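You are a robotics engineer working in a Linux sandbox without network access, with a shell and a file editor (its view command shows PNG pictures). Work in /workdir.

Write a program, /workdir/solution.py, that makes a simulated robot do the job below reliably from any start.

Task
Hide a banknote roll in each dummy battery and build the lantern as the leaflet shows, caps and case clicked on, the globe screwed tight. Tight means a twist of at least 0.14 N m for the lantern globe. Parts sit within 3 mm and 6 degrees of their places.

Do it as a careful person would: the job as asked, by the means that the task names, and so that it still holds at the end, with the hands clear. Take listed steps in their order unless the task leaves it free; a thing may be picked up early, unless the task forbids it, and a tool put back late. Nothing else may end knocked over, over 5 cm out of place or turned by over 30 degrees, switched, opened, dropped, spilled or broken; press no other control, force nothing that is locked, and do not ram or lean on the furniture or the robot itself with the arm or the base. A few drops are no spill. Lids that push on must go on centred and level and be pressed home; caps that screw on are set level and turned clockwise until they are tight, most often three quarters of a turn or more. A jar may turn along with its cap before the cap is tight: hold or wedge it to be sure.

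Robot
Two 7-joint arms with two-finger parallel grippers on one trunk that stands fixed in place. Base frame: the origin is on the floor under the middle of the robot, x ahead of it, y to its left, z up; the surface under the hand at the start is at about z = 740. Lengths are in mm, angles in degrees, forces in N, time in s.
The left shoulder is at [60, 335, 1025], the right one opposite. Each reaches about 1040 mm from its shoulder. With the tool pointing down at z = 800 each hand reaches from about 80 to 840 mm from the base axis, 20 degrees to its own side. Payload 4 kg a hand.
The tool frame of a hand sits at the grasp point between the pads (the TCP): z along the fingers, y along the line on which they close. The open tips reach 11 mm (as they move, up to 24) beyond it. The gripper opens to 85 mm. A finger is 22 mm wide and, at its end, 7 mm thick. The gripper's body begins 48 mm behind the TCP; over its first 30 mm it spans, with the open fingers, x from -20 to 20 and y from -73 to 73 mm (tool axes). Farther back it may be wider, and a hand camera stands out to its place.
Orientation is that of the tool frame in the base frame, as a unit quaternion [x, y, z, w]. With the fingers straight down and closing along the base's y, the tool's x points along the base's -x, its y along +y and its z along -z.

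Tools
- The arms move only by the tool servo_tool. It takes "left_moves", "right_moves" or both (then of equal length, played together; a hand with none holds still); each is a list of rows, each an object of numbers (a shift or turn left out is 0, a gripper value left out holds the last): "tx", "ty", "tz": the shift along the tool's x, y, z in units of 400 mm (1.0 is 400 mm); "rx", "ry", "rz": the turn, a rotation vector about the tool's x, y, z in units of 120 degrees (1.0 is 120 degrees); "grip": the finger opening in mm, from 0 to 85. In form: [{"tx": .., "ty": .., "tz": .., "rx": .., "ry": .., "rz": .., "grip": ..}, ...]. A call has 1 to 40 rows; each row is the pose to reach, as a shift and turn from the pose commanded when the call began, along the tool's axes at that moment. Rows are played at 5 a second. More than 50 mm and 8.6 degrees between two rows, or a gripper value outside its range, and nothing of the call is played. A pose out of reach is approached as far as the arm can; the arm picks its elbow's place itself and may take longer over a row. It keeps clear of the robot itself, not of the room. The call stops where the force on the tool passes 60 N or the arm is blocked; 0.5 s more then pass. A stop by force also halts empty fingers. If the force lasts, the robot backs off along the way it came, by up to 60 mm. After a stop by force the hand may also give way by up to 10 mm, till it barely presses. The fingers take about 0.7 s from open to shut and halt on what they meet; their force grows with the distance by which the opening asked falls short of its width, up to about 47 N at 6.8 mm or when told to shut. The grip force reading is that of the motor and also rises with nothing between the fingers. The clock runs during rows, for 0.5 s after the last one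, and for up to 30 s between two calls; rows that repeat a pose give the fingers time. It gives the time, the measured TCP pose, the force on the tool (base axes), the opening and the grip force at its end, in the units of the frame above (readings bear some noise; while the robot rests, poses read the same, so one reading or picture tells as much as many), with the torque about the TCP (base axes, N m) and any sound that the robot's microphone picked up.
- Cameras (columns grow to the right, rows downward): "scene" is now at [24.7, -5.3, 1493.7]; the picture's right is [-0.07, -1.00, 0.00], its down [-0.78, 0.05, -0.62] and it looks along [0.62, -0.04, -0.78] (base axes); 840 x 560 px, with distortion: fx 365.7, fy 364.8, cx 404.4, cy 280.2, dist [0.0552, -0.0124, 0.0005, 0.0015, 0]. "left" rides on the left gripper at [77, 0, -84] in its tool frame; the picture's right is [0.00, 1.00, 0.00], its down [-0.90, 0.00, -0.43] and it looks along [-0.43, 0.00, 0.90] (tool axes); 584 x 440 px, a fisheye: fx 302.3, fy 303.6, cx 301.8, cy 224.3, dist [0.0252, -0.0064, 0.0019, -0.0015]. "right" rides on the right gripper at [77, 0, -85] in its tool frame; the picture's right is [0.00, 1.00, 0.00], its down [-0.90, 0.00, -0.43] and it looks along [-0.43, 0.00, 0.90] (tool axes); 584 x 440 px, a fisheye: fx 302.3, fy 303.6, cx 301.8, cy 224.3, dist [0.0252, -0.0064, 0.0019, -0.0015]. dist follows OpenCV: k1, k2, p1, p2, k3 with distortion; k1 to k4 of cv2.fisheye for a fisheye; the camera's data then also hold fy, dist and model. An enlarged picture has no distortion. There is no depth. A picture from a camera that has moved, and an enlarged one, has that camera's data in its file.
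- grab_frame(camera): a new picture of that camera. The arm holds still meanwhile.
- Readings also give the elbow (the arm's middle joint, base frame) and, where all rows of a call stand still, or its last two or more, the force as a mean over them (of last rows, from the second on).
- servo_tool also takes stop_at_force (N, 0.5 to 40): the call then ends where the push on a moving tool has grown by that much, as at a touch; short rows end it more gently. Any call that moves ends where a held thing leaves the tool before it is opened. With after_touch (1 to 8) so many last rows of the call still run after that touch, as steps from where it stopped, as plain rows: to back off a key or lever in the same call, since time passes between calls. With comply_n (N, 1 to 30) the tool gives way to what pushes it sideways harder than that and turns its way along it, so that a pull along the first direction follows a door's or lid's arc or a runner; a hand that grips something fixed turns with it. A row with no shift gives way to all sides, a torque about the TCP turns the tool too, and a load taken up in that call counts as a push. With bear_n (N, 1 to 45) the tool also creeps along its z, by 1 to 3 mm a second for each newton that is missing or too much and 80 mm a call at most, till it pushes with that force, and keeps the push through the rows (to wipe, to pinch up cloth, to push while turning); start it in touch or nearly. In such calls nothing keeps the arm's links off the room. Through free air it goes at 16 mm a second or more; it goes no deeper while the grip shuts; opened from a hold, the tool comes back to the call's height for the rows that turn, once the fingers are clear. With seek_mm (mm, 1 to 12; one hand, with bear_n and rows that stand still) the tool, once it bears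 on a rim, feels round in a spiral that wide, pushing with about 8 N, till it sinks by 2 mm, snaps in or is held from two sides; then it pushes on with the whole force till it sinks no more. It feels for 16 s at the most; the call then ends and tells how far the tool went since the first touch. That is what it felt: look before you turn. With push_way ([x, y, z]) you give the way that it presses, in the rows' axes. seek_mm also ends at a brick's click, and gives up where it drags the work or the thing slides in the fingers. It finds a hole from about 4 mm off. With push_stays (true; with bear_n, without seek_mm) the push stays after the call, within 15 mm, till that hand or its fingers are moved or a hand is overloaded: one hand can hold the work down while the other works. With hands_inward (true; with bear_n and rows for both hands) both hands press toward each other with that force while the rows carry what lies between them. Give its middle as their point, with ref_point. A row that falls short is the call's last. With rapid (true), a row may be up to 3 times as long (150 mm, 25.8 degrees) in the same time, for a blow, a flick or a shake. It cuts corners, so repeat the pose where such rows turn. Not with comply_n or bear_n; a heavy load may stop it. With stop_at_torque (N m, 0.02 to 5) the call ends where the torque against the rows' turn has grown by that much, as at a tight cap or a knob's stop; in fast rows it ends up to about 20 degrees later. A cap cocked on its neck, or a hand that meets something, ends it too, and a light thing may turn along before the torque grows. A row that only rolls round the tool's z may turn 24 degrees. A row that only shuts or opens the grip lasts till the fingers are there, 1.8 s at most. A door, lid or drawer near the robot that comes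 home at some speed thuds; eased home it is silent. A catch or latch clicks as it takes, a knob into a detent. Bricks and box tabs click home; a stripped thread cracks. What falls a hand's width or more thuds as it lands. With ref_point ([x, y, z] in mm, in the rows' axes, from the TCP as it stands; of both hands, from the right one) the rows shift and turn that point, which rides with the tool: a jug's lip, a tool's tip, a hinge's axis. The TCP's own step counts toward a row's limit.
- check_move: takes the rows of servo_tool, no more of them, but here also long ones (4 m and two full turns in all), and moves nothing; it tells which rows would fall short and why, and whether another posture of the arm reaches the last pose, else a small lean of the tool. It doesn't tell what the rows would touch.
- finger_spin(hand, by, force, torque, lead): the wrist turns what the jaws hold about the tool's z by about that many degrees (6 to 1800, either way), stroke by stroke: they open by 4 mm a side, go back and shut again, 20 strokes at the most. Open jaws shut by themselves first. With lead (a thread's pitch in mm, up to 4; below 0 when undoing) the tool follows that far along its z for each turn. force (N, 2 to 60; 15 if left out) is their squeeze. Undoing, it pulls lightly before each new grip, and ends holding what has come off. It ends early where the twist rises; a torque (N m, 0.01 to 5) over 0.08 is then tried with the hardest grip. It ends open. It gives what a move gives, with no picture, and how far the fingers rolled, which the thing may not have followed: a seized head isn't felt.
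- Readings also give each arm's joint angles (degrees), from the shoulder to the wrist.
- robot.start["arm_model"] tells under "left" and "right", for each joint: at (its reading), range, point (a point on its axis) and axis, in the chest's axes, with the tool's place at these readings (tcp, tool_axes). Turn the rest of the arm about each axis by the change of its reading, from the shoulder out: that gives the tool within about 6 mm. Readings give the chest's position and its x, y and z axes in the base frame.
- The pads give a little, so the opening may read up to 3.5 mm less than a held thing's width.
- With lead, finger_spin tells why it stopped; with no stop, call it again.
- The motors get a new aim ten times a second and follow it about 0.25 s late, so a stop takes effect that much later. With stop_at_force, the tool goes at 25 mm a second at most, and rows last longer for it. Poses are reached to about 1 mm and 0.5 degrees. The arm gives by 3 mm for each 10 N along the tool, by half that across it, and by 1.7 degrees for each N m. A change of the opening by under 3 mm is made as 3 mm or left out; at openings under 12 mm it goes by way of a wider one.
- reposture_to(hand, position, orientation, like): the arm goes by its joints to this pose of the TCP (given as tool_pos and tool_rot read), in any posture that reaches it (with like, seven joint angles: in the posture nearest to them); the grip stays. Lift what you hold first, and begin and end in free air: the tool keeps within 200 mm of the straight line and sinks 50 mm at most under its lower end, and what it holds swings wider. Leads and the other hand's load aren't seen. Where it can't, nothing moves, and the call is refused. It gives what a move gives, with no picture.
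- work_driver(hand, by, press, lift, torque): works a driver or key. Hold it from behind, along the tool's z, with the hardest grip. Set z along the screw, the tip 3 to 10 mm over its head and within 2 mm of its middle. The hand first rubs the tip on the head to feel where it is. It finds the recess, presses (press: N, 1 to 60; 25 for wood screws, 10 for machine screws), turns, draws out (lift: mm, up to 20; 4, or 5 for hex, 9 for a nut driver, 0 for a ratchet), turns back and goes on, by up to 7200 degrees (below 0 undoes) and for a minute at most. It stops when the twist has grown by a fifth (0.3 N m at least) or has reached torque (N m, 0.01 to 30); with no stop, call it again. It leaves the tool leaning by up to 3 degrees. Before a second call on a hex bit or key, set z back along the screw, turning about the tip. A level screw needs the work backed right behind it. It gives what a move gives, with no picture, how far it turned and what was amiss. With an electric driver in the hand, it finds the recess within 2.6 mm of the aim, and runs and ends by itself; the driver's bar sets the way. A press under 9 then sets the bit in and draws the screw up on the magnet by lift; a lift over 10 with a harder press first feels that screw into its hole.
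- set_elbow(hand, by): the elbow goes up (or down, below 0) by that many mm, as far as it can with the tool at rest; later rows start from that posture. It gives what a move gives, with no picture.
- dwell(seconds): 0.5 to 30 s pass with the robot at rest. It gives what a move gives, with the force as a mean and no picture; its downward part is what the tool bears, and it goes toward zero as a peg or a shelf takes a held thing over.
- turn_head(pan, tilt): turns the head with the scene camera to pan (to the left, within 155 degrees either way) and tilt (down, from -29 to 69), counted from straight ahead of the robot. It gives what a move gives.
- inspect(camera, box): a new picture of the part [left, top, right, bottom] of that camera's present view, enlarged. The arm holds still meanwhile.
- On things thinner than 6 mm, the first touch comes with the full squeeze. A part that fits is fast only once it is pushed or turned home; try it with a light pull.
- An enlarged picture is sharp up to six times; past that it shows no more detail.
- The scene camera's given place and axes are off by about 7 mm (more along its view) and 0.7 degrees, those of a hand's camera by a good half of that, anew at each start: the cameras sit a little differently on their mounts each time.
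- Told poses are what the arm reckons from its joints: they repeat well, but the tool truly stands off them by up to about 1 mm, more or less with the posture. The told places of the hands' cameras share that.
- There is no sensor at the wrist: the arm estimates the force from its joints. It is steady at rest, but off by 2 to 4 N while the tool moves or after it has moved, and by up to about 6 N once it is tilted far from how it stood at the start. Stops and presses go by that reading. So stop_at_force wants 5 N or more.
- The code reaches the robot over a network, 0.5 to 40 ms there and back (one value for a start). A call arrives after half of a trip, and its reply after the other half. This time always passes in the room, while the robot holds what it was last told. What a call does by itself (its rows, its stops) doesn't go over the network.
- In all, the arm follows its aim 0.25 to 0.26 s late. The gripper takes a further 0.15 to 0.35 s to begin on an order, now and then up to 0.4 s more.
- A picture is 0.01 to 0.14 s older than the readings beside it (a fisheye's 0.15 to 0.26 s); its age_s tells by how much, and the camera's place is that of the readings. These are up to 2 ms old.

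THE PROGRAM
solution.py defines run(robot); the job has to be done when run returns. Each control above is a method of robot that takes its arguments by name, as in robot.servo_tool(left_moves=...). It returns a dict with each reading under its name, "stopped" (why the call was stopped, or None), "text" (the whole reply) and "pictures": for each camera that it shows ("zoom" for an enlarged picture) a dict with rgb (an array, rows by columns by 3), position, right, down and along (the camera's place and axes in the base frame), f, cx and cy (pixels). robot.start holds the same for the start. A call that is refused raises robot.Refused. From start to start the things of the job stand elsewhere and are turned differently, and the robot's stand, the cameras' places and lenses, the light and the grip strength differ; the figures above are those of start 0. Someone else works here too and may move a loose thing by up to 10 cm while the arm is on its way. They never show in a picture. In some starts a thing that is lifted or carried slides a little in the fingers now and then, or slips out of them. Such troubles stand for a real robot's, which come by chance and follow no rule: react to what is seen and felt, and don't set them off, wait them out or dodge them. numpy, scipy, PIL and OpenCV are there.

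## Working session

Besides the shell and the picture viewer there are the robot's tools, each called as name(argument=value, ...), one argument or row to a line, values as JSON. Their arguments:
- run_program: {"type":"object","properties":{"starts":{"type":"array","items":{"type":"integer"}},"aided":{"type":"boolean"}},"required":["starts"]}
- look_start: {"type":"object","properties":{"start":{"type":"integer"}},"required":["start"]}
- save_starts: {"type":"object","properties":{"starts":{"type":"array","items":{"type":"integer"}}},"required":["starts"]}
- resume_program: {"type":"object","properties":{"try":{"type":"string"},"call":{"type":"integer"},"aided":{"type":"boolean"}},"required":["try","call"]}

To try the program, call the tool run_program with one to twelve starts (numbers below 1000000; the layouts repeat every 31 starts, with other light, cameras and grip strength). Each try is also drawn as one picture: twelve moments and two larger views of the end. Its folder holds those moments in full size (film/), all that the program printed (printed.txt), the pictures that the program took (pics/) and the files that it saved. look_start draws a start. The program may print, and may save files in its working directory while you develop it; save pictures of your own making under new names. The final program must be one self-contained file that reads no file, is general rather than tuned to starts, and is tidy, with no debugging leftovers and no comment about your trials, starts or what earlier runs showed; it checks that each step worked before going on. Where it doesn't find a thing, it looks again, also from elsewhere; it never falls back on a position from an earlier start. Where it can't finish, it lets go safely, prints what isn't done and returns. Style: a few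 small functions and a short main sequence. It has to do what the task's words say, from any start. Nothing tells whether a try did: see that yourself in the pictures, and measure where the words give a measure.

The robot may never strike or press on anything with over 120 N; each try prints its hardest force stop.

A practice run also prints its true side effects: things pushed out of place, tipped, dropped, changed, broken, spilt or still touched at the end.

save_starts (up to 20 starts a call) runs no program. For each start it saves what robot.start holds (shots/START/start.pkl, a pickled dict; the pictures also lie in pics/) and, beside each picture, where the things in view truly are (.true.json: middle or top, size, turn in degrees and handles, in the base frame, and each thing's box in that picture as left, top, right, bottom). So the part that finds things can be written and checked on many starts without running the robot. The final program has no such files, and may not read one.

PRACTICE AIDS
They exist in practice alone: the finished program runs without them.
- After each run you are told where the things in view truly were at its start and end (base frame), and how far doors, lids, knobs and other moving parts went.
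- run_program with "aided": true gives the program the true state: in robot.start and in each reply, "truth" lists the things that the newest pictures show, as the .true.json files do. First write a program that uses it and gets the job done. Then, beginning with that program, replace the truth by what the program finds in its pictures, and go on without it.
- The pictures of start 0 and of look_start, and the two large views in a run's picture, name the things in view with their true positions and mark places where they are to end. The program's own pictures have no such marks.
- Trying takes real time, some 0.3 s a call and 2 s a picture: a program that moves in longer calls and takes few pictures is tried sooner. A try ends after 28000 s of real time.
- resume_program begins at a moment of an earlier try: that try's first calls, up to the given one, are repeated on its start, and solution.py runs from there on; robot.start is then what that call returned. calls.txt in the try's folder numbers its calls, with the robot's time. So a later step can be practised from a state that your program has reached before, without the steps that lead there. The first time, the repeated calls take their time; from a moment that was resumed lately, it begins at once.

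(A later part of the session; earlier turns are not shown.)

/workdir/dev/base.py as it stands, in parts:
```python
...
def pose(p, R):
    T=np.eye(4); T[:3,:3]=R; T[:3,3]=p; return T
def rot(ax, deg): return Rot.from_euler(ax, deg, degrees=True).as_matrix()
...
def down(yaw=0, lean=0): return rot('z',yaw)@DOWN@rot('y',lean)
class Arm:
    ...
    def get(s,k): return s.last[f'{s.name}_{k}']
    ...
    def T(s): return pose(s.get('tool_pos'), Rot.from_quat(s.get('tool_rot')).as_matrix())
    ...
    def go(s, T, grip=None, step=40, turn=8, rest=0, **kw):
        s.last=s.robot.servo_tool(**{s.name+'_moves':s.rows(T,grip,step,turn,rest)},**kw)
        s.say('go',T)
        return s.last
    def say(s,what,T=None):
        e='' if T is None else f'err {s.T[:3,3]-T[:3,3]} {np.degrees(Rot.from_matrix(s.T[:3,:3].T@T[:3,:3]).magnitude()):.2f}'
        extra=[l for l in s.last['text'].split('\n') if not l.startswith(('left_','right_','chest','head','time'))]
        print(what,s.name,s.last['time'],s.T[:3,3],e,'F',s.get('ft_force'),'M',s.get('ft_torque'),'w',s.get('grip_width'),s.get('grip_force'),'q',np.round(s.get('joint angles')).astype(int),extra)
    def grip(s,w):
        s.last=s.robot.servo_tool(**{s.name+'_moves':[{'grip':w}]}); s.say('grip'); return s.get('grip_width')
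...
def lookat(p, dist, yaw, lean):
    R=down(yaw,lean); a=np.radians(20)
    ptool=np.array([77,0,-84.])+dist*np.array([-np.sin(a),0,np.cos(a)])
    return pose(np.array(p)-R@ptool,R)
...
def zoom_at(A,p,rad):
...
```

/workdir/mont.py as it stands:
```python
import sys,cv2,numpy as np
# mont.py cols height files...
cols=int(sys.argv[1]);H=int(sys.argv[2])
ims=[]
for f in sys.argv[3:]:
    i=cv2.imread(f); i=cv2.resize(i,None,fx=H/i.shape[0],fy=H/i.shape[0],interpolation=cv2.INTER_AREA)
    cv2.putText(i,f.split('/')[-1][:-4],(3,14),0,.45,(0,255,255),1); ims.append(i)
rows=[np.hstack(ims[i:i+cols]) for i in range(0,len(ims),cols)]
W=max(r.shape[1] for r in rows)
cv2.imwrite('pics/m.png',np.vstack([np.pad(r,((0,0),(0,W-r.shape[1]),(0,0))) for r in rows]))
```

```bash
cd /workdir; sed 's/F \[.*q \[/q [/; s/joints allow a turn about the tool.s z of//; s/hand out of reach, approached as far as the arm can//' runs/005_start0/printed.txt | cut -c1-250 | head -22; ls runs/005_start0; python3 mont.py 5 330 $(ls runs/005_start0/pics/*.png | tail -n +4)
```

```text
go right 2.7 [ 472.8 -285.  1012.2] err [22.8 65.  12.2] 33.10 q [ -32   70 -120   92   67  117  175] ['right : row 9 (row 9: joint 6, 7 at its end (1 is at the shoulder); short by 4.0 mm and 2.0 degrees)', "right : [360.0, 0.0]"]
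go left 5.4 [638.9  49.8 881.4] err [ 0.48 -0.2   0.23] 0.35 q [ 18  49 -21  66  24  61 138] ["left : [50.0, -360.0]"]
go left 8.8 [667.5 104.  890.3] err [-0.09 -0.36 -0.12] 0.42 q [  0  56 -21  54  -9  71  91] ["left : [110.0, -290.0]"]
go left 11.3 [624.7  89.8 851.1] err [-0.06  0.18  0.53] 0.13 q [ 12  40  -6  93 -22  27  52] ["left : [190.0, -260.0]"]
go left 13.8 [636.   49.4 889.6] err [-0.7  -0.6  -0.81] 0.42 q [ 42  48  28  68 -18  60 -16] ["left : [230.0, -180.0]"]
go left 16.1 [553.7  50.5 882.3] err [0.63 0.5  0.5 ] 0.27 q [ 79  42  49 117 -18  -2 -29] ["left : [320.0, -220.0]"]
go left 19.2 [646.4  18.4 877.6] err [-0.16 -0.16 -0.5 ] 0.38 q [ 49  67  59  38 -37  90 -87] ["left : [280.0, -90.0]"]
go left 23.0 [615.9 194.1 839.6] err [ 0.07  0.1  -0.25] 0.27 q [ 52  54  38 132  -7 -50 -35] ["left : [260.0, -300.0]"]
go left 24.7 [601.5 299.1 853.1] err [-0.75  0.1   0.57] 0.49 q [ 34  46  38 138  13 -54 -33] ["left : [310.0, -300.0]"]
go left 26.6 [612.7 163.8 862.9] err [ 0.44 -0.18  0.1 ] 0.36 q [ 30  50  35 132  34 -71 -27] ["left : [300.0, -320.0]"]
go left 33.8 [493.7 158.6 842.7] err [63.59  3.44 10.15] 4.69 q [-40  88 -85 145 -34 -69 100] ['left : row 4 (row 4: joint 4 at its end (1 is at the shoulder); short by 27.0 mm and 2.0 degrees)', "left : [130.0, -310.0]"]
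go left 38.4 [450.5 199.9 950.9] err [ 0.5 -0.1  0.9] 0.23 q [  5  21 -18 101   7  59  95] ["left : [140.0, -340.0]"]
go left 41.4 [442.2  94.1 861.8] err [-0.95  0.1  -0.37] 0.41 q [ 47  25   2 126  71  22  69] ["left : [110.0, -360.0]"]
go left 43.1 [540.3  50.1 895.8] err [ 0.41  0.1  -0.16] 0.23 q [ 41  30  -2 110  64  27  82] ["left : [100.0, -360.0]"]
go left 45.6 [628.4 193.6 885.2] err [ 0.27 -0.4   0.05] 0.26 q [ 23  31   4 115 112  11  52] ["left : [190.0, -250.0]"]
go left 47.4 [635.7 299.5 872.1] err [0.04 0.5  0.09] 0.56 q [  7  31   3 114 120   1  57] ["left : [170.0, -360.0]"]
go left 49.5 [449.8 300.3 951.9] err [-0.2  0.3  1.9] 0.54 q [ 45  23  56 106 158 -63  19] ["left : [170.0, -240.0]"]
go left 52.4 [450.9 349.1 999.7] err [ 0.9 -0.9 -0.3] 0.26 q [ 52  31  83 101 148 -77 -52] ["left : [250.0, -150.0]"]
go right 55.5 [640.1  40.5 879.4] err [-0.94  0.29 -1.77] 0.43 q [ 11  76 -89  53  84  90 146] ["right : [320.0, -20.0]"]
go right 57.0 [646.7  42.  887.7] err [-11.3   -2.92 -13.83] 37.45 q [  15   79 -100   43   92   98  175] ['right : row 4 (row 4: joint 7 at its end (1 is at the shoulder); short by 3.0 mm and 7.0 degrees)', "right : [350.0, 0.0]"]
go right 57.7 [646.7  41.9 887.8] err [ 33.49 -33.96  37.23] 100.33 q [  15   79 -100   43   92   98  175] ['right : row 1 (row 1: joint 7 at its end (1 is at the shoulder); short by 5.0 mm and 8.0 degrees)', "right : [350.0, 0.0]"]
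go right 58.5 [646.8  41.9 887.9] err [ 8.82 -0.81 -2.51] 147.18 q [  15   79 -100   43   92   98  175] ['right : row 1 (row 1: joint 7 at its end (1 is at the shoulder); short by 0.0 mm and 8.0 degrees)', "right : [350.0, 0.0]"]
D.pkl
calls.txt
film
film.png
pics
printed.txt
solution.py
```

View /workdir/pics/m.png

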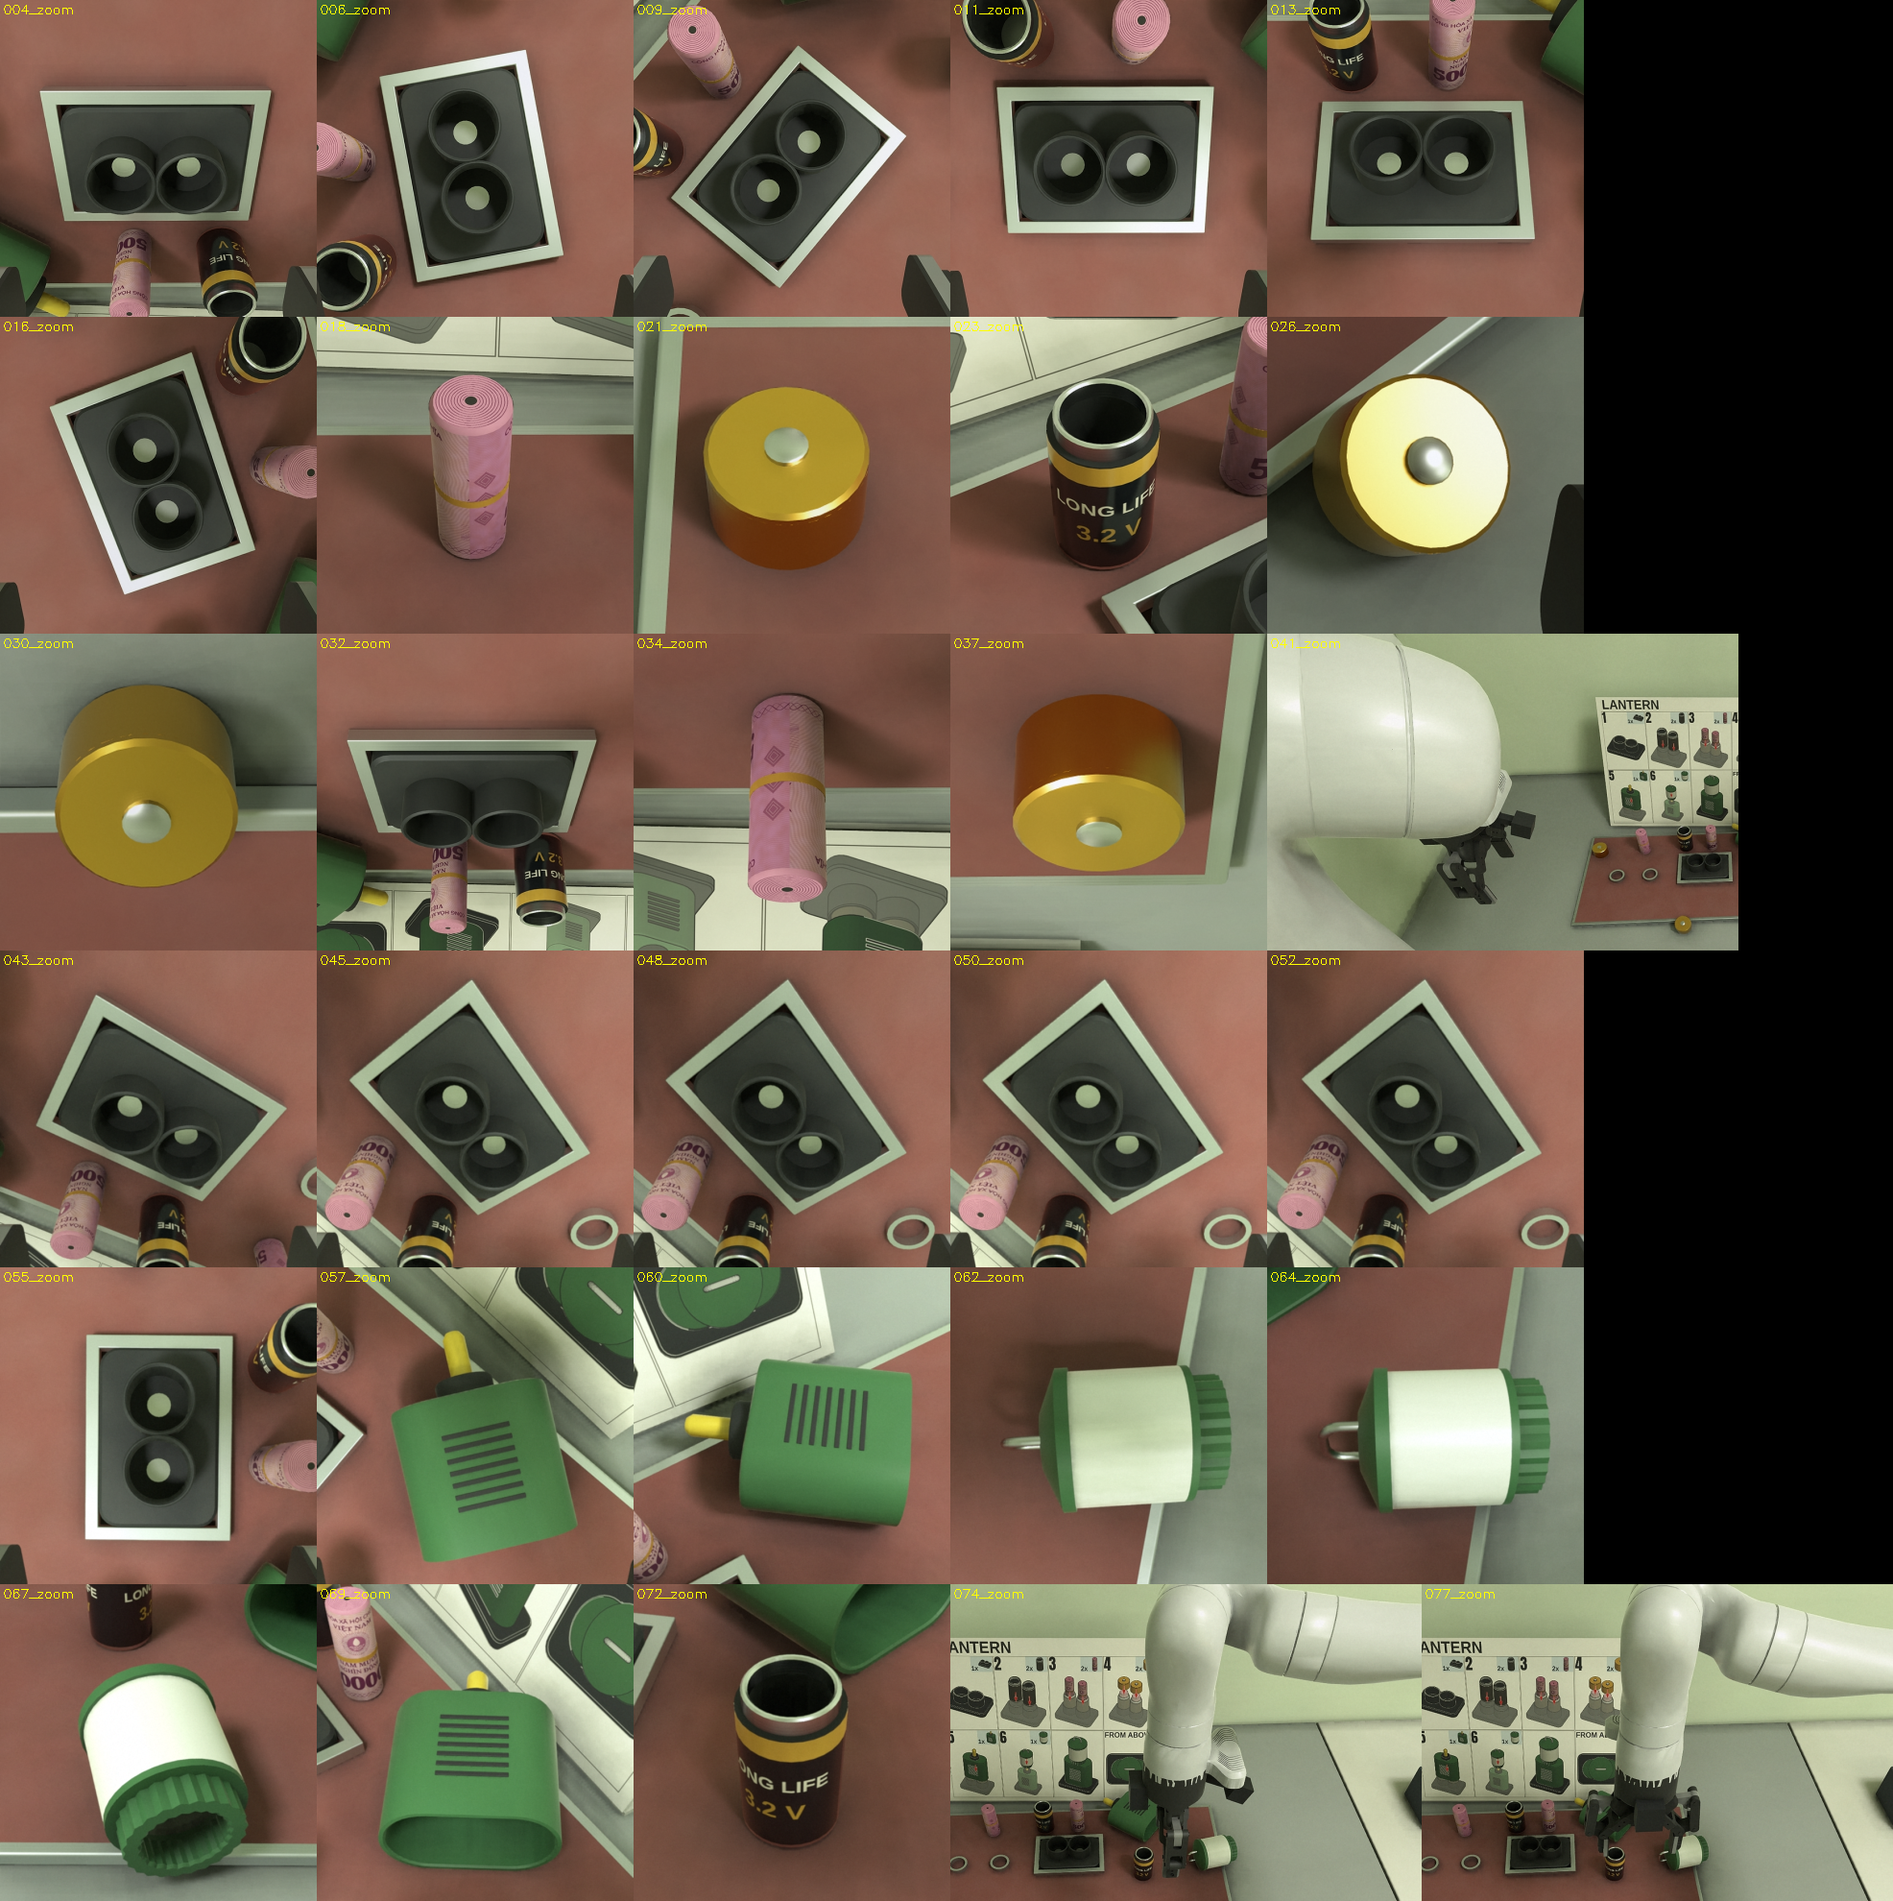

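```bash
cd /workdir; cat > dev/meas.py <<'EOF'
import pickle,numpy as np,cv2
from scipy.optimize import least_squares
from scipy.ndimage import map_coordinates
from scipy.spatial.transform import Rotation as Rot
np.set_printoptions(precision=2, suppress=True, linewidth=160)
D=pickle.load(open('runs/005_start0/D.pkl','rb'))
def proj(z,P,c):
    q=(P-np.array(z['position']))@np.array([z['right'],z['down'],z['along']]).T
    q=Rot.from_rotvec(c[3:],degrees=True).apply(q)+c[:3]
    return q[:,:2]/q[:,2:]*z['f']+[z['cx'],z['cy']]
def corners(z):
    im=z['rgb'].astype(float); g=im[...,1]
    m=((g>120)&(g>im[...,0]*0.95)).astype(np.uint8)
    cs,h=cv2.findContours(m,cv2.RETR_CCOMP,cv2.CHAIN_APPROX_NONE)
    i=max([i for i in range(len(cs)) if h[0,i,3]>=0],key=lambda i:cv2.contourArea(cs[i]))
    out=[]
    for c in (cs[h[0,i,3]],cs[i]):
        q=cv2.approxPolyDP(cv2.convexHull(c),15,True)[:,0].astype(float)
        if len(q)!=4: return None
        lines=[]
        for a,b in zip(q,np.roll(q,-1,0)):
            n=np.array([(b-a)[1],-(b-a)[0]]);n/=np.linalg.norm(n)
            s=np.arange(-6,6.01,.25);P=a+np.linspace(.1,.9,40)[:,None]*(b-a)
            X=P[:,None]+s[None,:,None]*n
            v=np.abs(np.gradient(map_coordinates(cv2.GaussianBlur(g,(0,0),1),[X[...,1],X[...,0]],order=3),axis=1))
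            E=P+s[v.argmax(1)][:,None]*n
            vx,vy,x,y=cv2.fitLine(E.astype(np.float32),cv2.DIST_HUBER,0,.01,.01)[:,0]
            lines.append([vy,-vx,-(vy*x-vx*y)])
        cr=np.cross(lines,np.roll(lines,1,0)); out.append(cr[:,:2]/cr[:,2:])
    discs=[]
    for c in cs:
        if 800<cv2.contourArea(c)<4000 and cv2.pointPolygonTest(cs[i],tuple(map(float,c[0,0])),False)>0:
            e=cv2.fitEllipse(c); discs.append(e)
    return out,discs
if __name__=='__main__':
  cal={}
  for hand in ('left','right'):
    V=[(z,corners(z)) for z in D if z['tag']=='foot' and z['hand']==hand]
    V=[v for v in V if v[1]]
    if hand=='left': V=V[:6]
    sg=np.array([[1,1],[1,-1],[-1,-1],[-1,1]])
    def res(x):
        r=[]
        for k,(z,(cr,discs)) in enumerate(V):
            for q,d in zip(cr,(x[10:12],x[12:14])):
                P=Rot.from_euler('z',x[9],degrees=True).apply(np.c_[sg*d,np.zeros(4)])+x[6:9]
                u=proj(z,P,x[:6]); u0=proj(z,P,np.zeros(6))
                r+=[u[np.linalg.norm(u0-p,axis=1).argmin()]-p for p in q]
            if (hand=='left' and k in(1,2,3,5)) or (hand=='right' and k==5):
              for e in discs:
                P=np.array([[x[14],x[15]+x[16],x[17]],[x[14],x[15]-x[16],x[17]]]);u=proj(z,P,x[:6])
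                r.append(u[np.linalg.norm(u-e[0],axis=1).argmin()]-e[0])
        return np.r_[np.concatenate(r),x[:3]/4,x[3:6]/.4,(x[8]-756)*3]
    s=least_squares(res,np.r_[np.zeros(6),658,50,756,0,43,61,37,55,658,50,19,758])
    print(hand,len(V),s.x,np.std(s.fun)); cal[hand]=s.x[:6]
    for z,(cr,discs) in V: print([np.array(e[1])/z['f']*((np.array([658,50,759])-z['position'])@z['along']) for e in discs])
  pickle.dump(cal,open('dev/cal0.pkl','wb'))
EOF
python3 dev/meas.py
```

```text
left 6 [ -2.26  -1.79  -1.25  -0.24   0.09  -0.34 658.02  50.12 756.03  -0.19  44.59  62.62  37.09  55.06 658.52  50.55  19.85 756.93] 0.7322979074075281
[array([11.28, 14.17]), array([11.31, 14.1 ])]
[array([13.74, 13.8 ]), array([13.75, 13.82])]
[array([13.75, 13.79]), array([13.83, 13.87])]
[array([11.37, 14.55]), array([ 9.67, 14.73])]
[array([12.51, 13.8 ]), array([12.45, 13.85])]
[array([ 8.85, 14.47]), array([11.52, 14.73])]
right 5 [ -0.11   3.46   0.44   0.19  -0.02   0.02 658.05  49.69 756.01  -0.36  45.08  63.32  37.33  55.63 658.    50.    19.   758.  ] 0.7973659265297487
[array([10.68, 13.59]), array([13.31, 14.55])]
[array([10.14, 13.67]), array([13.19, 14.47])]
[array([10.72, 13.71]), array([13.38, 14.56])]
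[array([10.58, 13.56]), array([13.25, 14.49])]
[array([13.75, 13.82]), array([13.88, 13.97])]
```

```bash
cd /workdir; cat > dev/meas2.py <<'EOF'
import sys; sys.path.insert(0,'dev')
from meas import *
cal=pickle.load(open('dev/cal0.pkl','rb'))
for i,z in enumerate(D): print(i,z['tag'],z['hand'],z['rgb'].shape,round(z['f']),end=' | ')
def plane(z,o,u,v,ur,vr,s=5,grid=5):
    U,V=np.meshgrid(np.arange(ur[0],ur[1],1/s),np.arange(vr[1],vr[0],-1/s))
    P=np.array(o)+U[...,None]*np.array(u)+V[...,None]*np.array(v)
    q=proj(z,P.reshape(-1,3),cal[z['hand']]).reshape(*U.shape,2).astype(np.float32)
    im=cv2.remap(np.ascontiguousarray(z['rgb'][...,::-1]),q,None,cv2.INTER_CUBIC)
    im=(255*(im/255.)**.7).astype(np.uint8)
    for a in range(ur[0],ur[1]):
        for b in range(vr[0],vr[1]):
            if a%grid==0 and b%grid==0: cv2.circle(im,(int((a-ur[0])*s),int((vr[1]-b)*s)),2 if a%20==0 and b%20==0 else 1,(255,0,0) if a and b else (0,0,255),-1)
    return im
a=np.radians(143-90); ax=np.array([np.cos(a),np.sin(a),0]); sd=np.array([ax[1],-ax[0],0])
i1=plane(D[20],np.array([743,-64,771.5])-58*ax,sd,ax,(-50,50),(-10,125),6)
a=np.radians(-76+180); ax=np.array([np.cos(a),np.sin(a),0.035]); sd=np.array([ax[1],-ax[0],0])
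i2=plane(D[22],np.array([629,-200,776])-43.5*ax,sd,ax,(-40,40),(-10,125),6)
i3=plane(D[1],[658,50,782],[0,-1,0],[1,0,0],(-50,50),(-65,70),6)
cv2.imwrite('pics/m.png',np.hstack([i1,i2,i3]))
EOF
python3 dev/meas2.py
```

```text
0 foot left (584, 584, 3) 671 | 1 foot left (584, 584, 3) 749 | 2 foot left (584, 584, 3) 595 | 3 foot left (584, 584, 3) 704 | 4 foot left (584, 584, 3) 818 | 5 foot left (584, 584, 3) 667 | 6 roll left (584, 584, 3) 1237 | 7 cap left (584, 584, 3) 2179 | 8 bat left (584, 584, 3) 1467 | 9 cap2 left (584, 584, 3) 1928 | 10 cap2 left (584, 584, 3) 2108 | 11 foot left (584, 584, 3) 889 | 12 roll left (584, 584, 3) 1355 | 13 cap left (584, 584, 3) 2179 | 14 foot right (584, 584, 3) 664 | 15 foot right (584, 584, 3) 688 | 16 foot right (584, 584, 3) 687 | 17 foot right (584, 584, 3) 687 | 18 foot right (584, 584, 3) 688 | 19 foot right (584, 584, 3) 667 | 20 case right (584, 584, 3) 762 | 21 case right (584, 584, 3) 878 | 22 globe right (584, 584, 3) 999 | 23 globe right (584, 584, 3) 1040 | 24 globe right (584, 584, 3) 1103 | 25 case right (584, 584, 3) 1144 | 26 bat right (584, 584, 3) 1288 | 
```

View /workdir/pics/m.png

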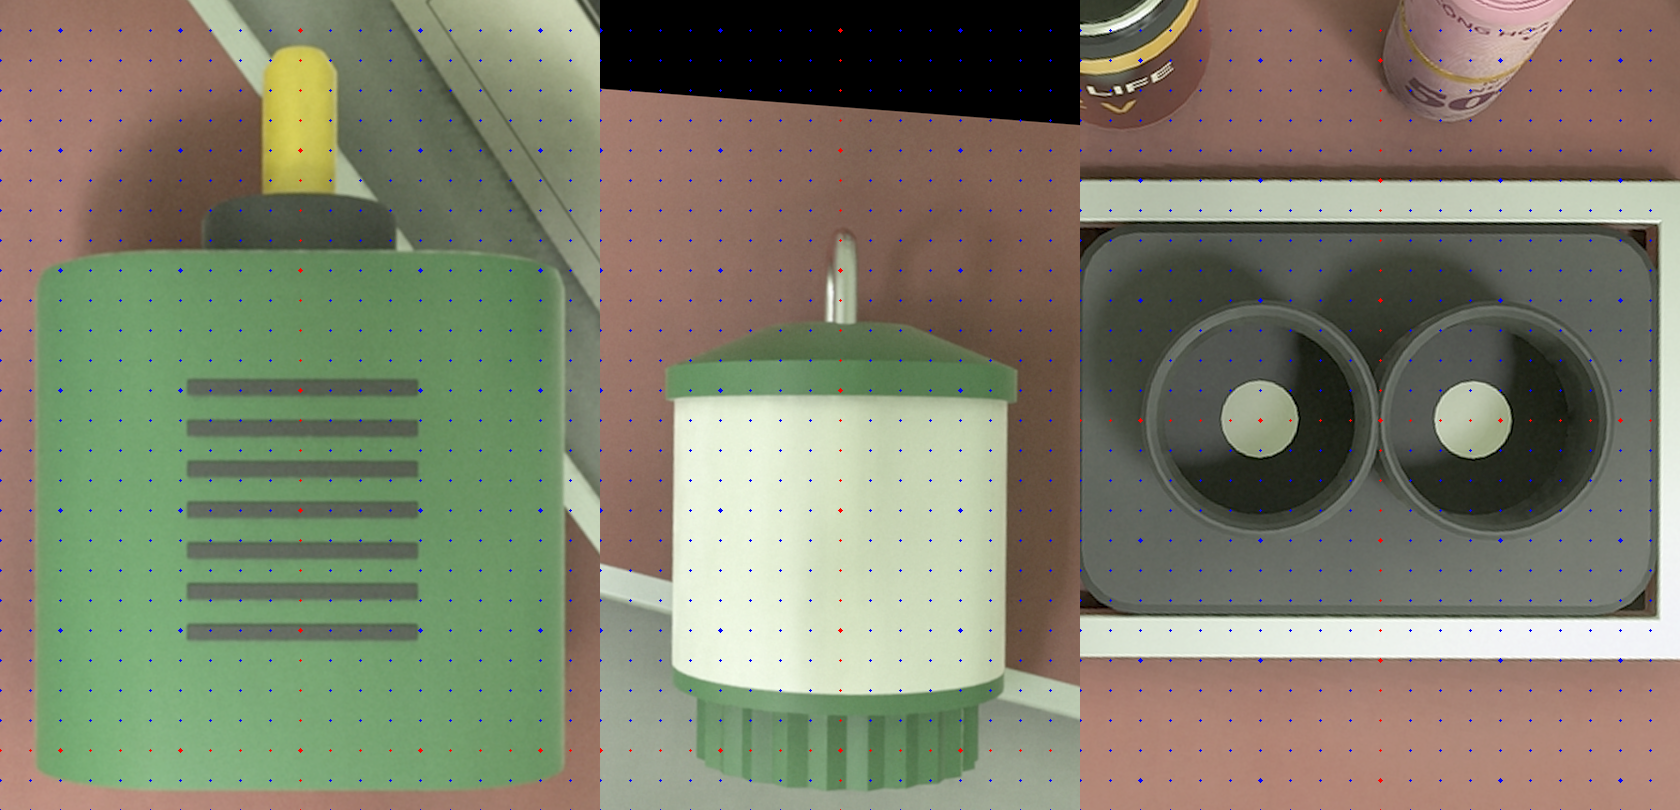

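```bash
cd /workdir; cat >> dev/base.py <<'EOF'
def unit(v): return np.asarray(v,float)/np.linalg.norm(v)
def posture(side, T, swivel):
    S=np.array([60,330*side,1025.]); W=T[:3,3]-309.5*T[:3,2]-S
    d=np.linalg.norm(W); a,b=420.8,314.4
    if not 250<d<733: return None
    u=W/d; up=unit(np.array([0,0,1])-u*u[2]); out=side*np.cross(up,u)
    al=(a*a-b*b+d*d)/(2*d)
    E=al*u+np.sqrt(a*a-al*al)*(np.cos(np.radians(swivel))*up+np.sin(np.radians(swivel))*out)
    y=unit(np.cross(E,W)); z=E/a; R3=np.c_[np.cross(y,z),y,z]
    q4=np.degrees(np.arccos(z@(W-E)/b))
    q=np.r_[Rot.from_matrix(R3).as_euler('ZYZ',degrees=True),q4,Rot.from_matrix((R3@rot('y',q4)).T@T[:3,:3]@rot('z',180)).as_euler('ZYZ',degrees=True)]
    return q*[-side,1,side,1,side,1,side]
def jump(A,T,swivel=25):
    q=posture(1 if A.name=='left' else -1,T,swivel)
    try:
        A.last=A.robot.reposture_to(hand=A.name,position=T[:3,3].tolist(),orientation=Rot.from_matrix(T[:3,:3]).as_quat().tolist(),like=q.tolist())
    except A.robot.Refused as e:
        print('REFUSED',e)
    print('like',np.round(q)); A.say('jump',T)
EOF
sed -i "s/if not l.startswith(('left_','right_','chest','head','time'))/if not l.startswith(('left_','right_','chest','head','time','left joints','right joints'))/" dev/base.py
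cat dev/base.py > solution.py; cat >> solution.py <<'EOF'
import time
def run(robot):
    L=Arm(robot,'left'); R=Arm(robot,'right'); D=[]
    t=time.time()
    jump(R,pose([480,-200,950],down(180)))
    print(time.time()-t)
    jump(L,lookat([480,-200,1010],450,90,100),40)
    def shot(tag):
        z=zoom_at(L,[480,-200,1010],140); z['other']=R.T; z['w']=R.get('grip_width'); D.append(z)
        pickle.dump(D,open('D.pkl','wb'))
    t=time.time()
    shot('a')
    print(time.time()-t)
    R.grip(34); shot('a')
    jump(R,pose([480,-200,950],down(90)))
    shot('a')
    R.grip(55); shot('a')
    R.grip(85); shot('a')
    R.grip(0); shot('a')
    jump(L,pose([450,300,1000],down(180)))
    jump(R,pose([600,-100,900],down(270)))
    R.last=robot.dwell(seconds=0.5); R.say('dwell')
    R.go(pose([600,-100,900],down(270)))
    R.go(pose([600,-100,900],down(270)))
    R.go(pose([600,-100,860],down(270)))
    R.go(pose([600,-100,860],down(270)))
    R.go(pose([600,-100,860],down(270)))
    R.go(pose([600,-100,900],down(270)),stop_at_force=8)
    jump(R,pose([600,-100,900],down(30)))
    jump(R,pose([500,-100,900],down(200,45)))
    jump(R,pose([450,-300,1000],down(180)))
    robot.grab_frame(camera='scene')
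    jump(L,lookat([830,200,800],350,90,80),30)
    z=zoom_at(L,[850,280,850],190); D.append(z)
    pickle.dump(D,open('D.pkl','wb'))
EOF
```

```text
(no output)
```

run_program(
  starts=[0],
  aided=true,
)

```text
start 0: the program crashed; ended at 75 s after 26 calls; force stops 0; side effects: none; picture: runs/006_start0/film.png
truly, at the start (base frame, mm): dummy battery middle [608.0, -81.0, 777.0], turned 168.0 degrees; pink banknote roll middle [727.0, 34.0, 780.0], turned -28.0 degrees; dummy battery middle [730.0, 96.0, 777.0], turned -22.0 degrees; pink banknote roll middle [723.0, 194.0, 780.0], turned 87.0 degrees; battery cap middle [503.0, 94.0, 755.0], turned 64.0 degrees; battery cap middle [721.0, 299.0, 759.0], turned 12.0 degrees; lantern case middle [743.0, -64.0, 771.0], turned 143.0 degrees; lantern globe middle [629.0, -200.0, 776.0], turned -76.0 degrees; lantern foot middle [658.0, 50.0, 765.0], turned -90.0 degrees; red parts board middle [648.0, 50.0, 748.0], turned -90.0 degrees
truly, at the end (base frame, mm): dummy battery middle [608.0, -81.0, 777.0], turned 168.0 degrees; pink banknote roll middle [727.0, 34.0, 780.0], turned -28.0 degrees; dummy battery middle [730.0, 96.0, 777.0], turned -22.0 degrees; pink banknote roll middle [723.0, 194.0, 780.0], turned 87.0 degrees; battery cap middle [503.0, 94.0, 755.0], turned 64.0 degrees; battery cap middle [721.0, 299.0, 759.0], turned 12.0 degrees; lantern case middle [743.0, -64.0, 771.0], turned 143.0 degrees; lantern globe middle [629.0, -200.0, 776.0], turned -76.0 degrees; lantern foot middle [658.0, 50.0, 765.0], turned -90.0 degrees; red parts board middle [648.0, 50.0, 748.0], turned -90.0 degrees
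0.3] err [ 0.  -0.2  0.3] 0.38 F [-0.3, 0.1, 0.3] M [-0.02, -0.13, 0.03] w 0.0 38.2 q [  8  49 -32  66  25  72  51] []
dwell right 40.8 [ 600.1 -100.2  900.5]  F [-0.3, 0.0, 0.4] M [0.02, -0.15, 0.03] w 0.0 37.7 q [  8  49 -32  66  25  72  51] []
go right 41.5 [600.  -99.8 899.2] err [ 0.   0.2 -0.8] 0.49 F [-0.7, 0.2, 1.6] M [0.05, -0.15, 0.05] w 0.0 37.4 q [  8  49 -32  66  25  72  51] []
go right 42.2 [ 600.  -100.   900.5] err [0.  0.  0.5] 0.48 F [0.6, 0.7, -0.5] M [-0.03, 0.02, -0.01] w 0.0 37.5 q [  8  48 -32  67  25  71  51] []
go right 43.2 [ 599.8 -100.3  859.7] err [-0.2 -0.3 -0.3] 0.30 F [0.2, 1.9, -0.5] M [-0.25, -0.02, 0.02] w 0.0 37.6 q [  8  51 -31  69  26  67  50] []
go right 43.9 [ 599.6 -100.3  859.9] err [-0.4 -0.3 -0.1] 0.27 F [0.1, 1.7, -0.8] M [-0.21, -0.03, 0.03] w 0.0 37.4 q [  8  51 -31  69  26  67  50] []
go right 44.6 [600.9 -99.4 861.1] err [0.9 0.6 1.1] 0.36 F [0.2, 1.1, 0.2] M [-0.13, -0.08, 0.0] w 0.0 37.5 q [  8  51 -31  69  26  66  50] []
go right 46.7 [ 599.2 -100.   899.1] err [-0.8  0.  -0.9] 0.52 F [0.8, 0.6, -0.3] M [-0.09, 0.09, -0.16] w 0.0 37.9 q [  8  48 -32  67  25  71  52] []
like [  7.  48. -33.  67.  25.  72. 171.]
jump right 53.3 [ 600.1 -100.   900.3] err [0.1 0.  0.3] 0.31 F [-0.1, 0.1, -0.1] M [0.01, -0.02, -0.03] w 0.0 37.4 q [  7  49 -34  66  26  72 170] []
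like [  -4.   32.  -50.  135.  127.   41. -132.]
jump right 69.1 [ 500.4 -100.2  900. ] err [ 0.4 -0.2  0. ] 0.27 F [-1.4, -1.8, 0.2] M [0.08, 0.02, 0.15] w 0.0 37.5 q [  -4   34  -52  134  126   42 -129] []
like [-40.  23. -62.  99.  21.  71. -27.]
jump right 75.3 [ 450.1 -300.   999.8] err [ 0.1  0.  -0.2] 0.16 F [0.9, 2.4, 1.5] M [-0.2, 0.0, -0.04] w 0.0 37.7 q [-37  24 -58  98  21  70 -26] []
Traceback (most recent call last):
  File "solution.py", line 106, in run
    jump(L,lookat([830,200,800],350,90,80),30)
    ~~~~^^^^^^^^^^^^^^^^^^^^^^^^^^^^^^^^^^^^^^
  File "solution.py", line 70, in jump
    A.last=A.robot.reposture_to(hand=A.name,position=T[:3,3].tolist(),orientation=Rot.from_matrix(T[:3,:3]).as_quat().tolist(),like=q.tolist())
                                                                                                                                    ^^^^^^^^
AttributeError: 'NoneType' object has no attribute 'tolist'
```

```bash
cd /workdir; head -17 runs/006_start0/printed.txt | cut -c1-250; cat > dev/meas3.py <<'EOF'
import sys; sys.path.insert(0,'dev')
from meas import *
exec(open('dev/meas2.py').read().split('a=np.radians(143')[0].replace("for i,z in enumerate(D): print","#"))
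D=pickle.load(open('runs/006_start0/D.pkl','rb'))
ims=[]
for i in (0,1,2,4):
    z=D[i];T=z['other']
    ims.append(plane(z,T[:3,3],T[:3,0 if i<2 else 1],-T[:3,2],(-80,110) if i<2 else (-80,80),(-30,200),2.6,10))
cv2.imwrite('pics/m.png',np.hstack(ims))
EOF
python3 dev/meas3.py
```

```text
like [-15.  30. -49.  96.  24.  65. -40.]
jump right 10.0 [ 480.6 -199.6  950.2] err [0.6 0.4 0.2] 0.16 F [0.4, 2.9, 0.0] M [-0.32, 0.09, 0.01] w 85.1 0.1 q [-12  30 -44  95  23  65 -38] []
4.39680814743042
REFUSED it found no way there; nothing moved
like [-45.  65. -45. 108. -60.  71. 149.]
jump left 0.0 [ 433.2  155.  1074.2] err [-46.8    7.93  47.3 ] 125.87 F [0.0, 0.0, 0.0] M [0.0, 0.0, 0.0] w 85.1 0.0 q [  4  16 -29  84   8  81 147] []
0.5955276489257812
grip right 11.3 [ 480.  -199.7  950.3]  F [0.7, 1.9, 0.5] M [-0.14, 0.12, 0.03] w 34.4 0.1 q [-12  30 -44  95  23  65 -38] []
like [ -15.   30.  -49.   96.   24.   65. -130.]
jump right 16.5 [ 480.1 -200.2  949.9] err [ 0.1 -0.2 -0.1] 0.14 F [-1.5, 1.1, -0.7] M [-0.11, -0.21, 0.05] w 34.4 0.1 q [ -11   29  -43   95   22   64 -128] []
grip right 17.7 [ 480.1 -200.2  949.9]  F [-1.4, 1.1, -0.9] M [-0.13, -0.22, 0.07] w 55.3 0.0 q [ -11   29  -43   95   22   64 -128] []
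grip right 18.8 [ 480.1 -200.2  949.9]  F [-1.4, 1.0, -0.8] M [-0.1, -0.2, 0.06] w 85.1 0.0 q [ -11   29  -43   95   22   64 -128] []
grip right 20.7 [ 480.1 -200.2  949.9]  F [-1.4, 1.2, -0.8] M [-0.13, -0.23, 0.07] w 0.0 37.8 q [ -11   29  -43   95   22   64 -128] []
like [-40.  23. -62.  99.  21.  71. -27.]
jump left 30.1 [ 450.1  299.9 1000.5] err [ 0.1 -0.1  0.5] 0.26 F [0.4, -0.9, 1.8] M [0.03, 0.0, -0.06] w 85.1 0.1 q [-37  24 -57  98  21  70 -25] []
like [  7.  48. -33.  67.  25.  72.  51.]
jump right 39.8 [ 600.  -100.2  900.3] err [ 0.  -0.2  0.3] 0.38 F [-0.3, 0.1, 0.3] M [-0.02, -0.13, 0.03] w 0.0 38.2 q [  8  49 -32  66  25  72  51] []
```

View /workdir/pics/m.png

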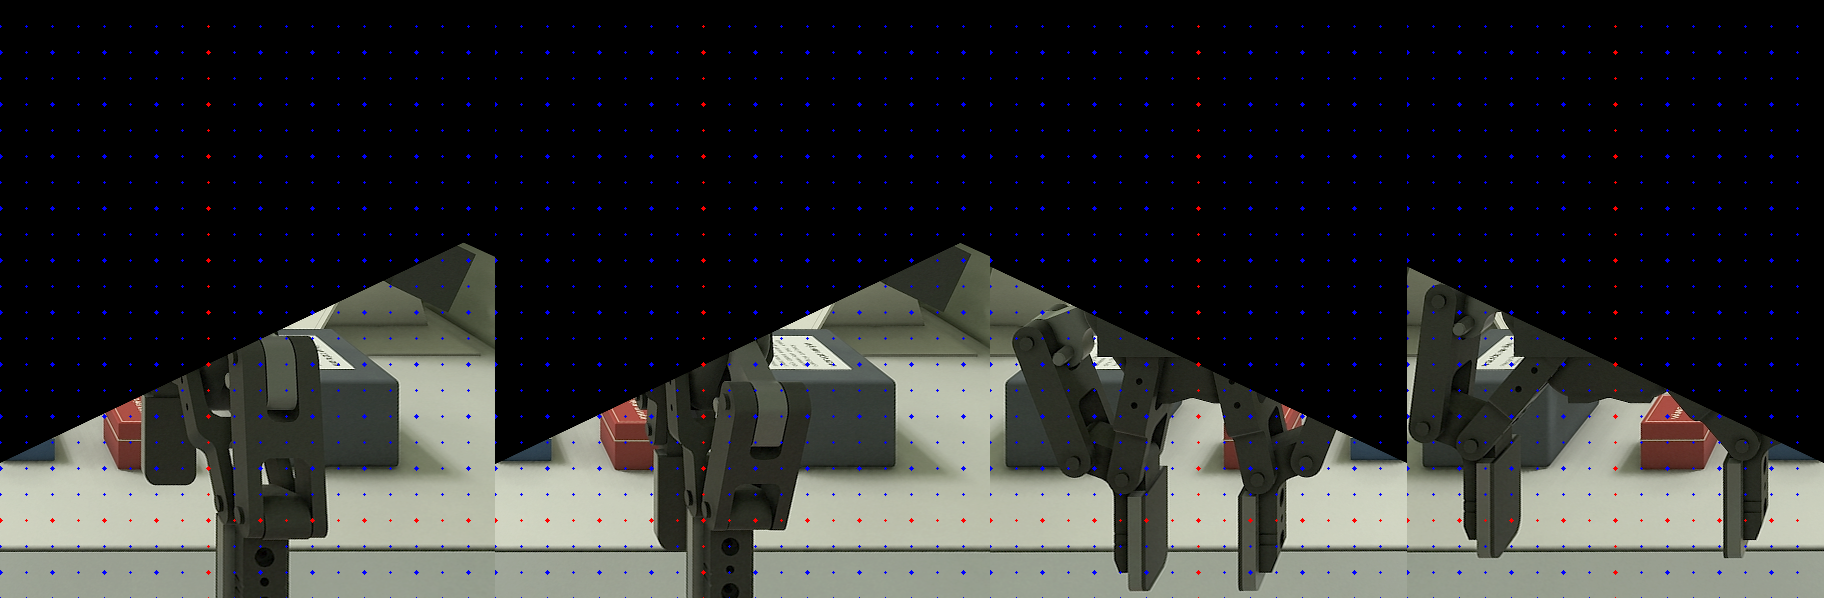

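```bash
cd /workdir; cat >> dev/base.py <<'EOF'
class Arm2(Arm):
    def __init__(s,robot,name):
        super().__init__(robot,name); s.aim=s.T
    def rows(s,T,grip=None,step=40,turn=8,rest=0):
        D=np.linalg.inv(s.aim)@T
        t=D[:3,3]; r=Rot.from_matrix(D[:3,:3]).as_rotvec(degrees=True)
        n=int(max(1,np.ceil(np.linalg.norm(t)/step),np.ceil(np.linalg.norm(r)/turn)))
        rows=[dict(zip(('tx','ty','tz','rx','ry','rz'),map(float,np.r_[t/400,r/120]*min(1,(i+1)/n)))) for i in range(n+rest)]
        if grip is not None:
            for w in rows: w['grip']=grip
        return rows
    def go(s,T,*a,**kw):
        r=super().go(T,*a,**kw)
        s.aim=s.T if r['stopped'] or 'bear_n' in kw or 'comply_n' in kw else T
        return r
    def shift(s,d,**kw):
        T=s.aim.copy(); T[:3,3]+=d; return s.go(T,**kw)
    def jump(s,T,sw=25):
        jump(s,T,sw); s.aim=T
    def still(s,n=3,**kw):
        s.last=s.robot.servo_tool(**{s.name+'_moves':[{'tx':0}]*n},**kw); s.say('still'); s.aim=s.T
def truth(r,*names):
    for t in r['truth']:
        if any(n in t['name'] for n in names): print('   TRUTH',t['name'],t['centre'],t['yaw'],t['tilt'],t['foot_top_z'])
def tip(w): return 57.15*np.sqrt(1-((w/2-5.2)/57.15)**2)-32.8
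EOF
cat dev/base.py > solution.py; cat >> solution.py <<'EOF'
def run(robot):
    L=Arm2(robot,'left'); R=Arm2(robot,'right'); D=[]
    R.jump(pose([450,-300,1000],down(180)))
    L.jump(pose([450,300,1000],down(180)))
    def shot(A,tag,p,rad=50):
        z=zoom_at(A,p,rad); z['tag']=tag; D.append(z); pickle.dump(D,open('D.pkl','wb'))
    def sc(*n): truth(robot.inspect(camera='scene',box=[320,215,420,290]),*n)
    O=down(270)
    R.go(pose([608,-81,900],O),grip=55)
    R.go(pose([608,-81,748+32+23],O))
    R.grip(0)
    R.shift([0,0,90])
    R.go(pose([658,50+19.75,860],O))
    shot(R,'bat',R.T[:3,3]+[0,0,-40],60)
    R.go(pose([658,50+19.75,800],O),stop_at_force=8)
    sc('dummy')
    R.grip(50); R.shift([0,0,90])
    R.go(pose([450,-300,1000],down(180)))
    O=down(90)
    L.go(pose([730,96,870],O),grip=55)
    L.go(pose([730,96,748+32+23],O))
    L.grip(0)
    L.shift([0,0,75])
    L.go(pose([658+2,50-19.75,870],O))
    L.go(pose([658+2,50-19.75,800],O),stop_at_force=8)
    sc('dummy')
    L.still(bear_n=12,seek_mm=4)
    print(L.last['text'][:600])
    L.shift([0,0,-30],stop_at_force=8)
    sc('dummy')
    L.grip(50); L.shift([0,0,90])
    L.go(pose([723,194,870],O),grip=45)
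    L.go(pose([723,194,813-9+24],O))
    L.grip(20)
    L.shift([0,0,80])
    L.go(pose([658,50+19.75,910],O))
    shot(L,'roll',L.T[:3,3]+[0,0,-55],60)
    L.go(pose([658,50+19.75,820],O),stop_at_force=8)
    sc('dummy','roll')
    L.grip(40); L.shift([0,0,90])
    sc('dummy','roll')
    L.go(pose([721,299,870],O),grip=55)
    L.go(pose([721,299,748+5+23],O))
    L.grip(0)
    L.shift([0,0,90])
    L.go(pose([658,50+19.75,870],O))
    shot(L,'cap',L.T[:3,3]+[0,0,-35],50)
    L.go(pose([658,50+19.75,820],O),stop_at_force=8)
    sc('cap')
    L.still(bear_n=40,seek_mm=3)
    sc('cap')
    L.grip(50); L.shift([0,0,90])
    sc('dummy','roll','cap')
EOF
```

```text
(no output)
```

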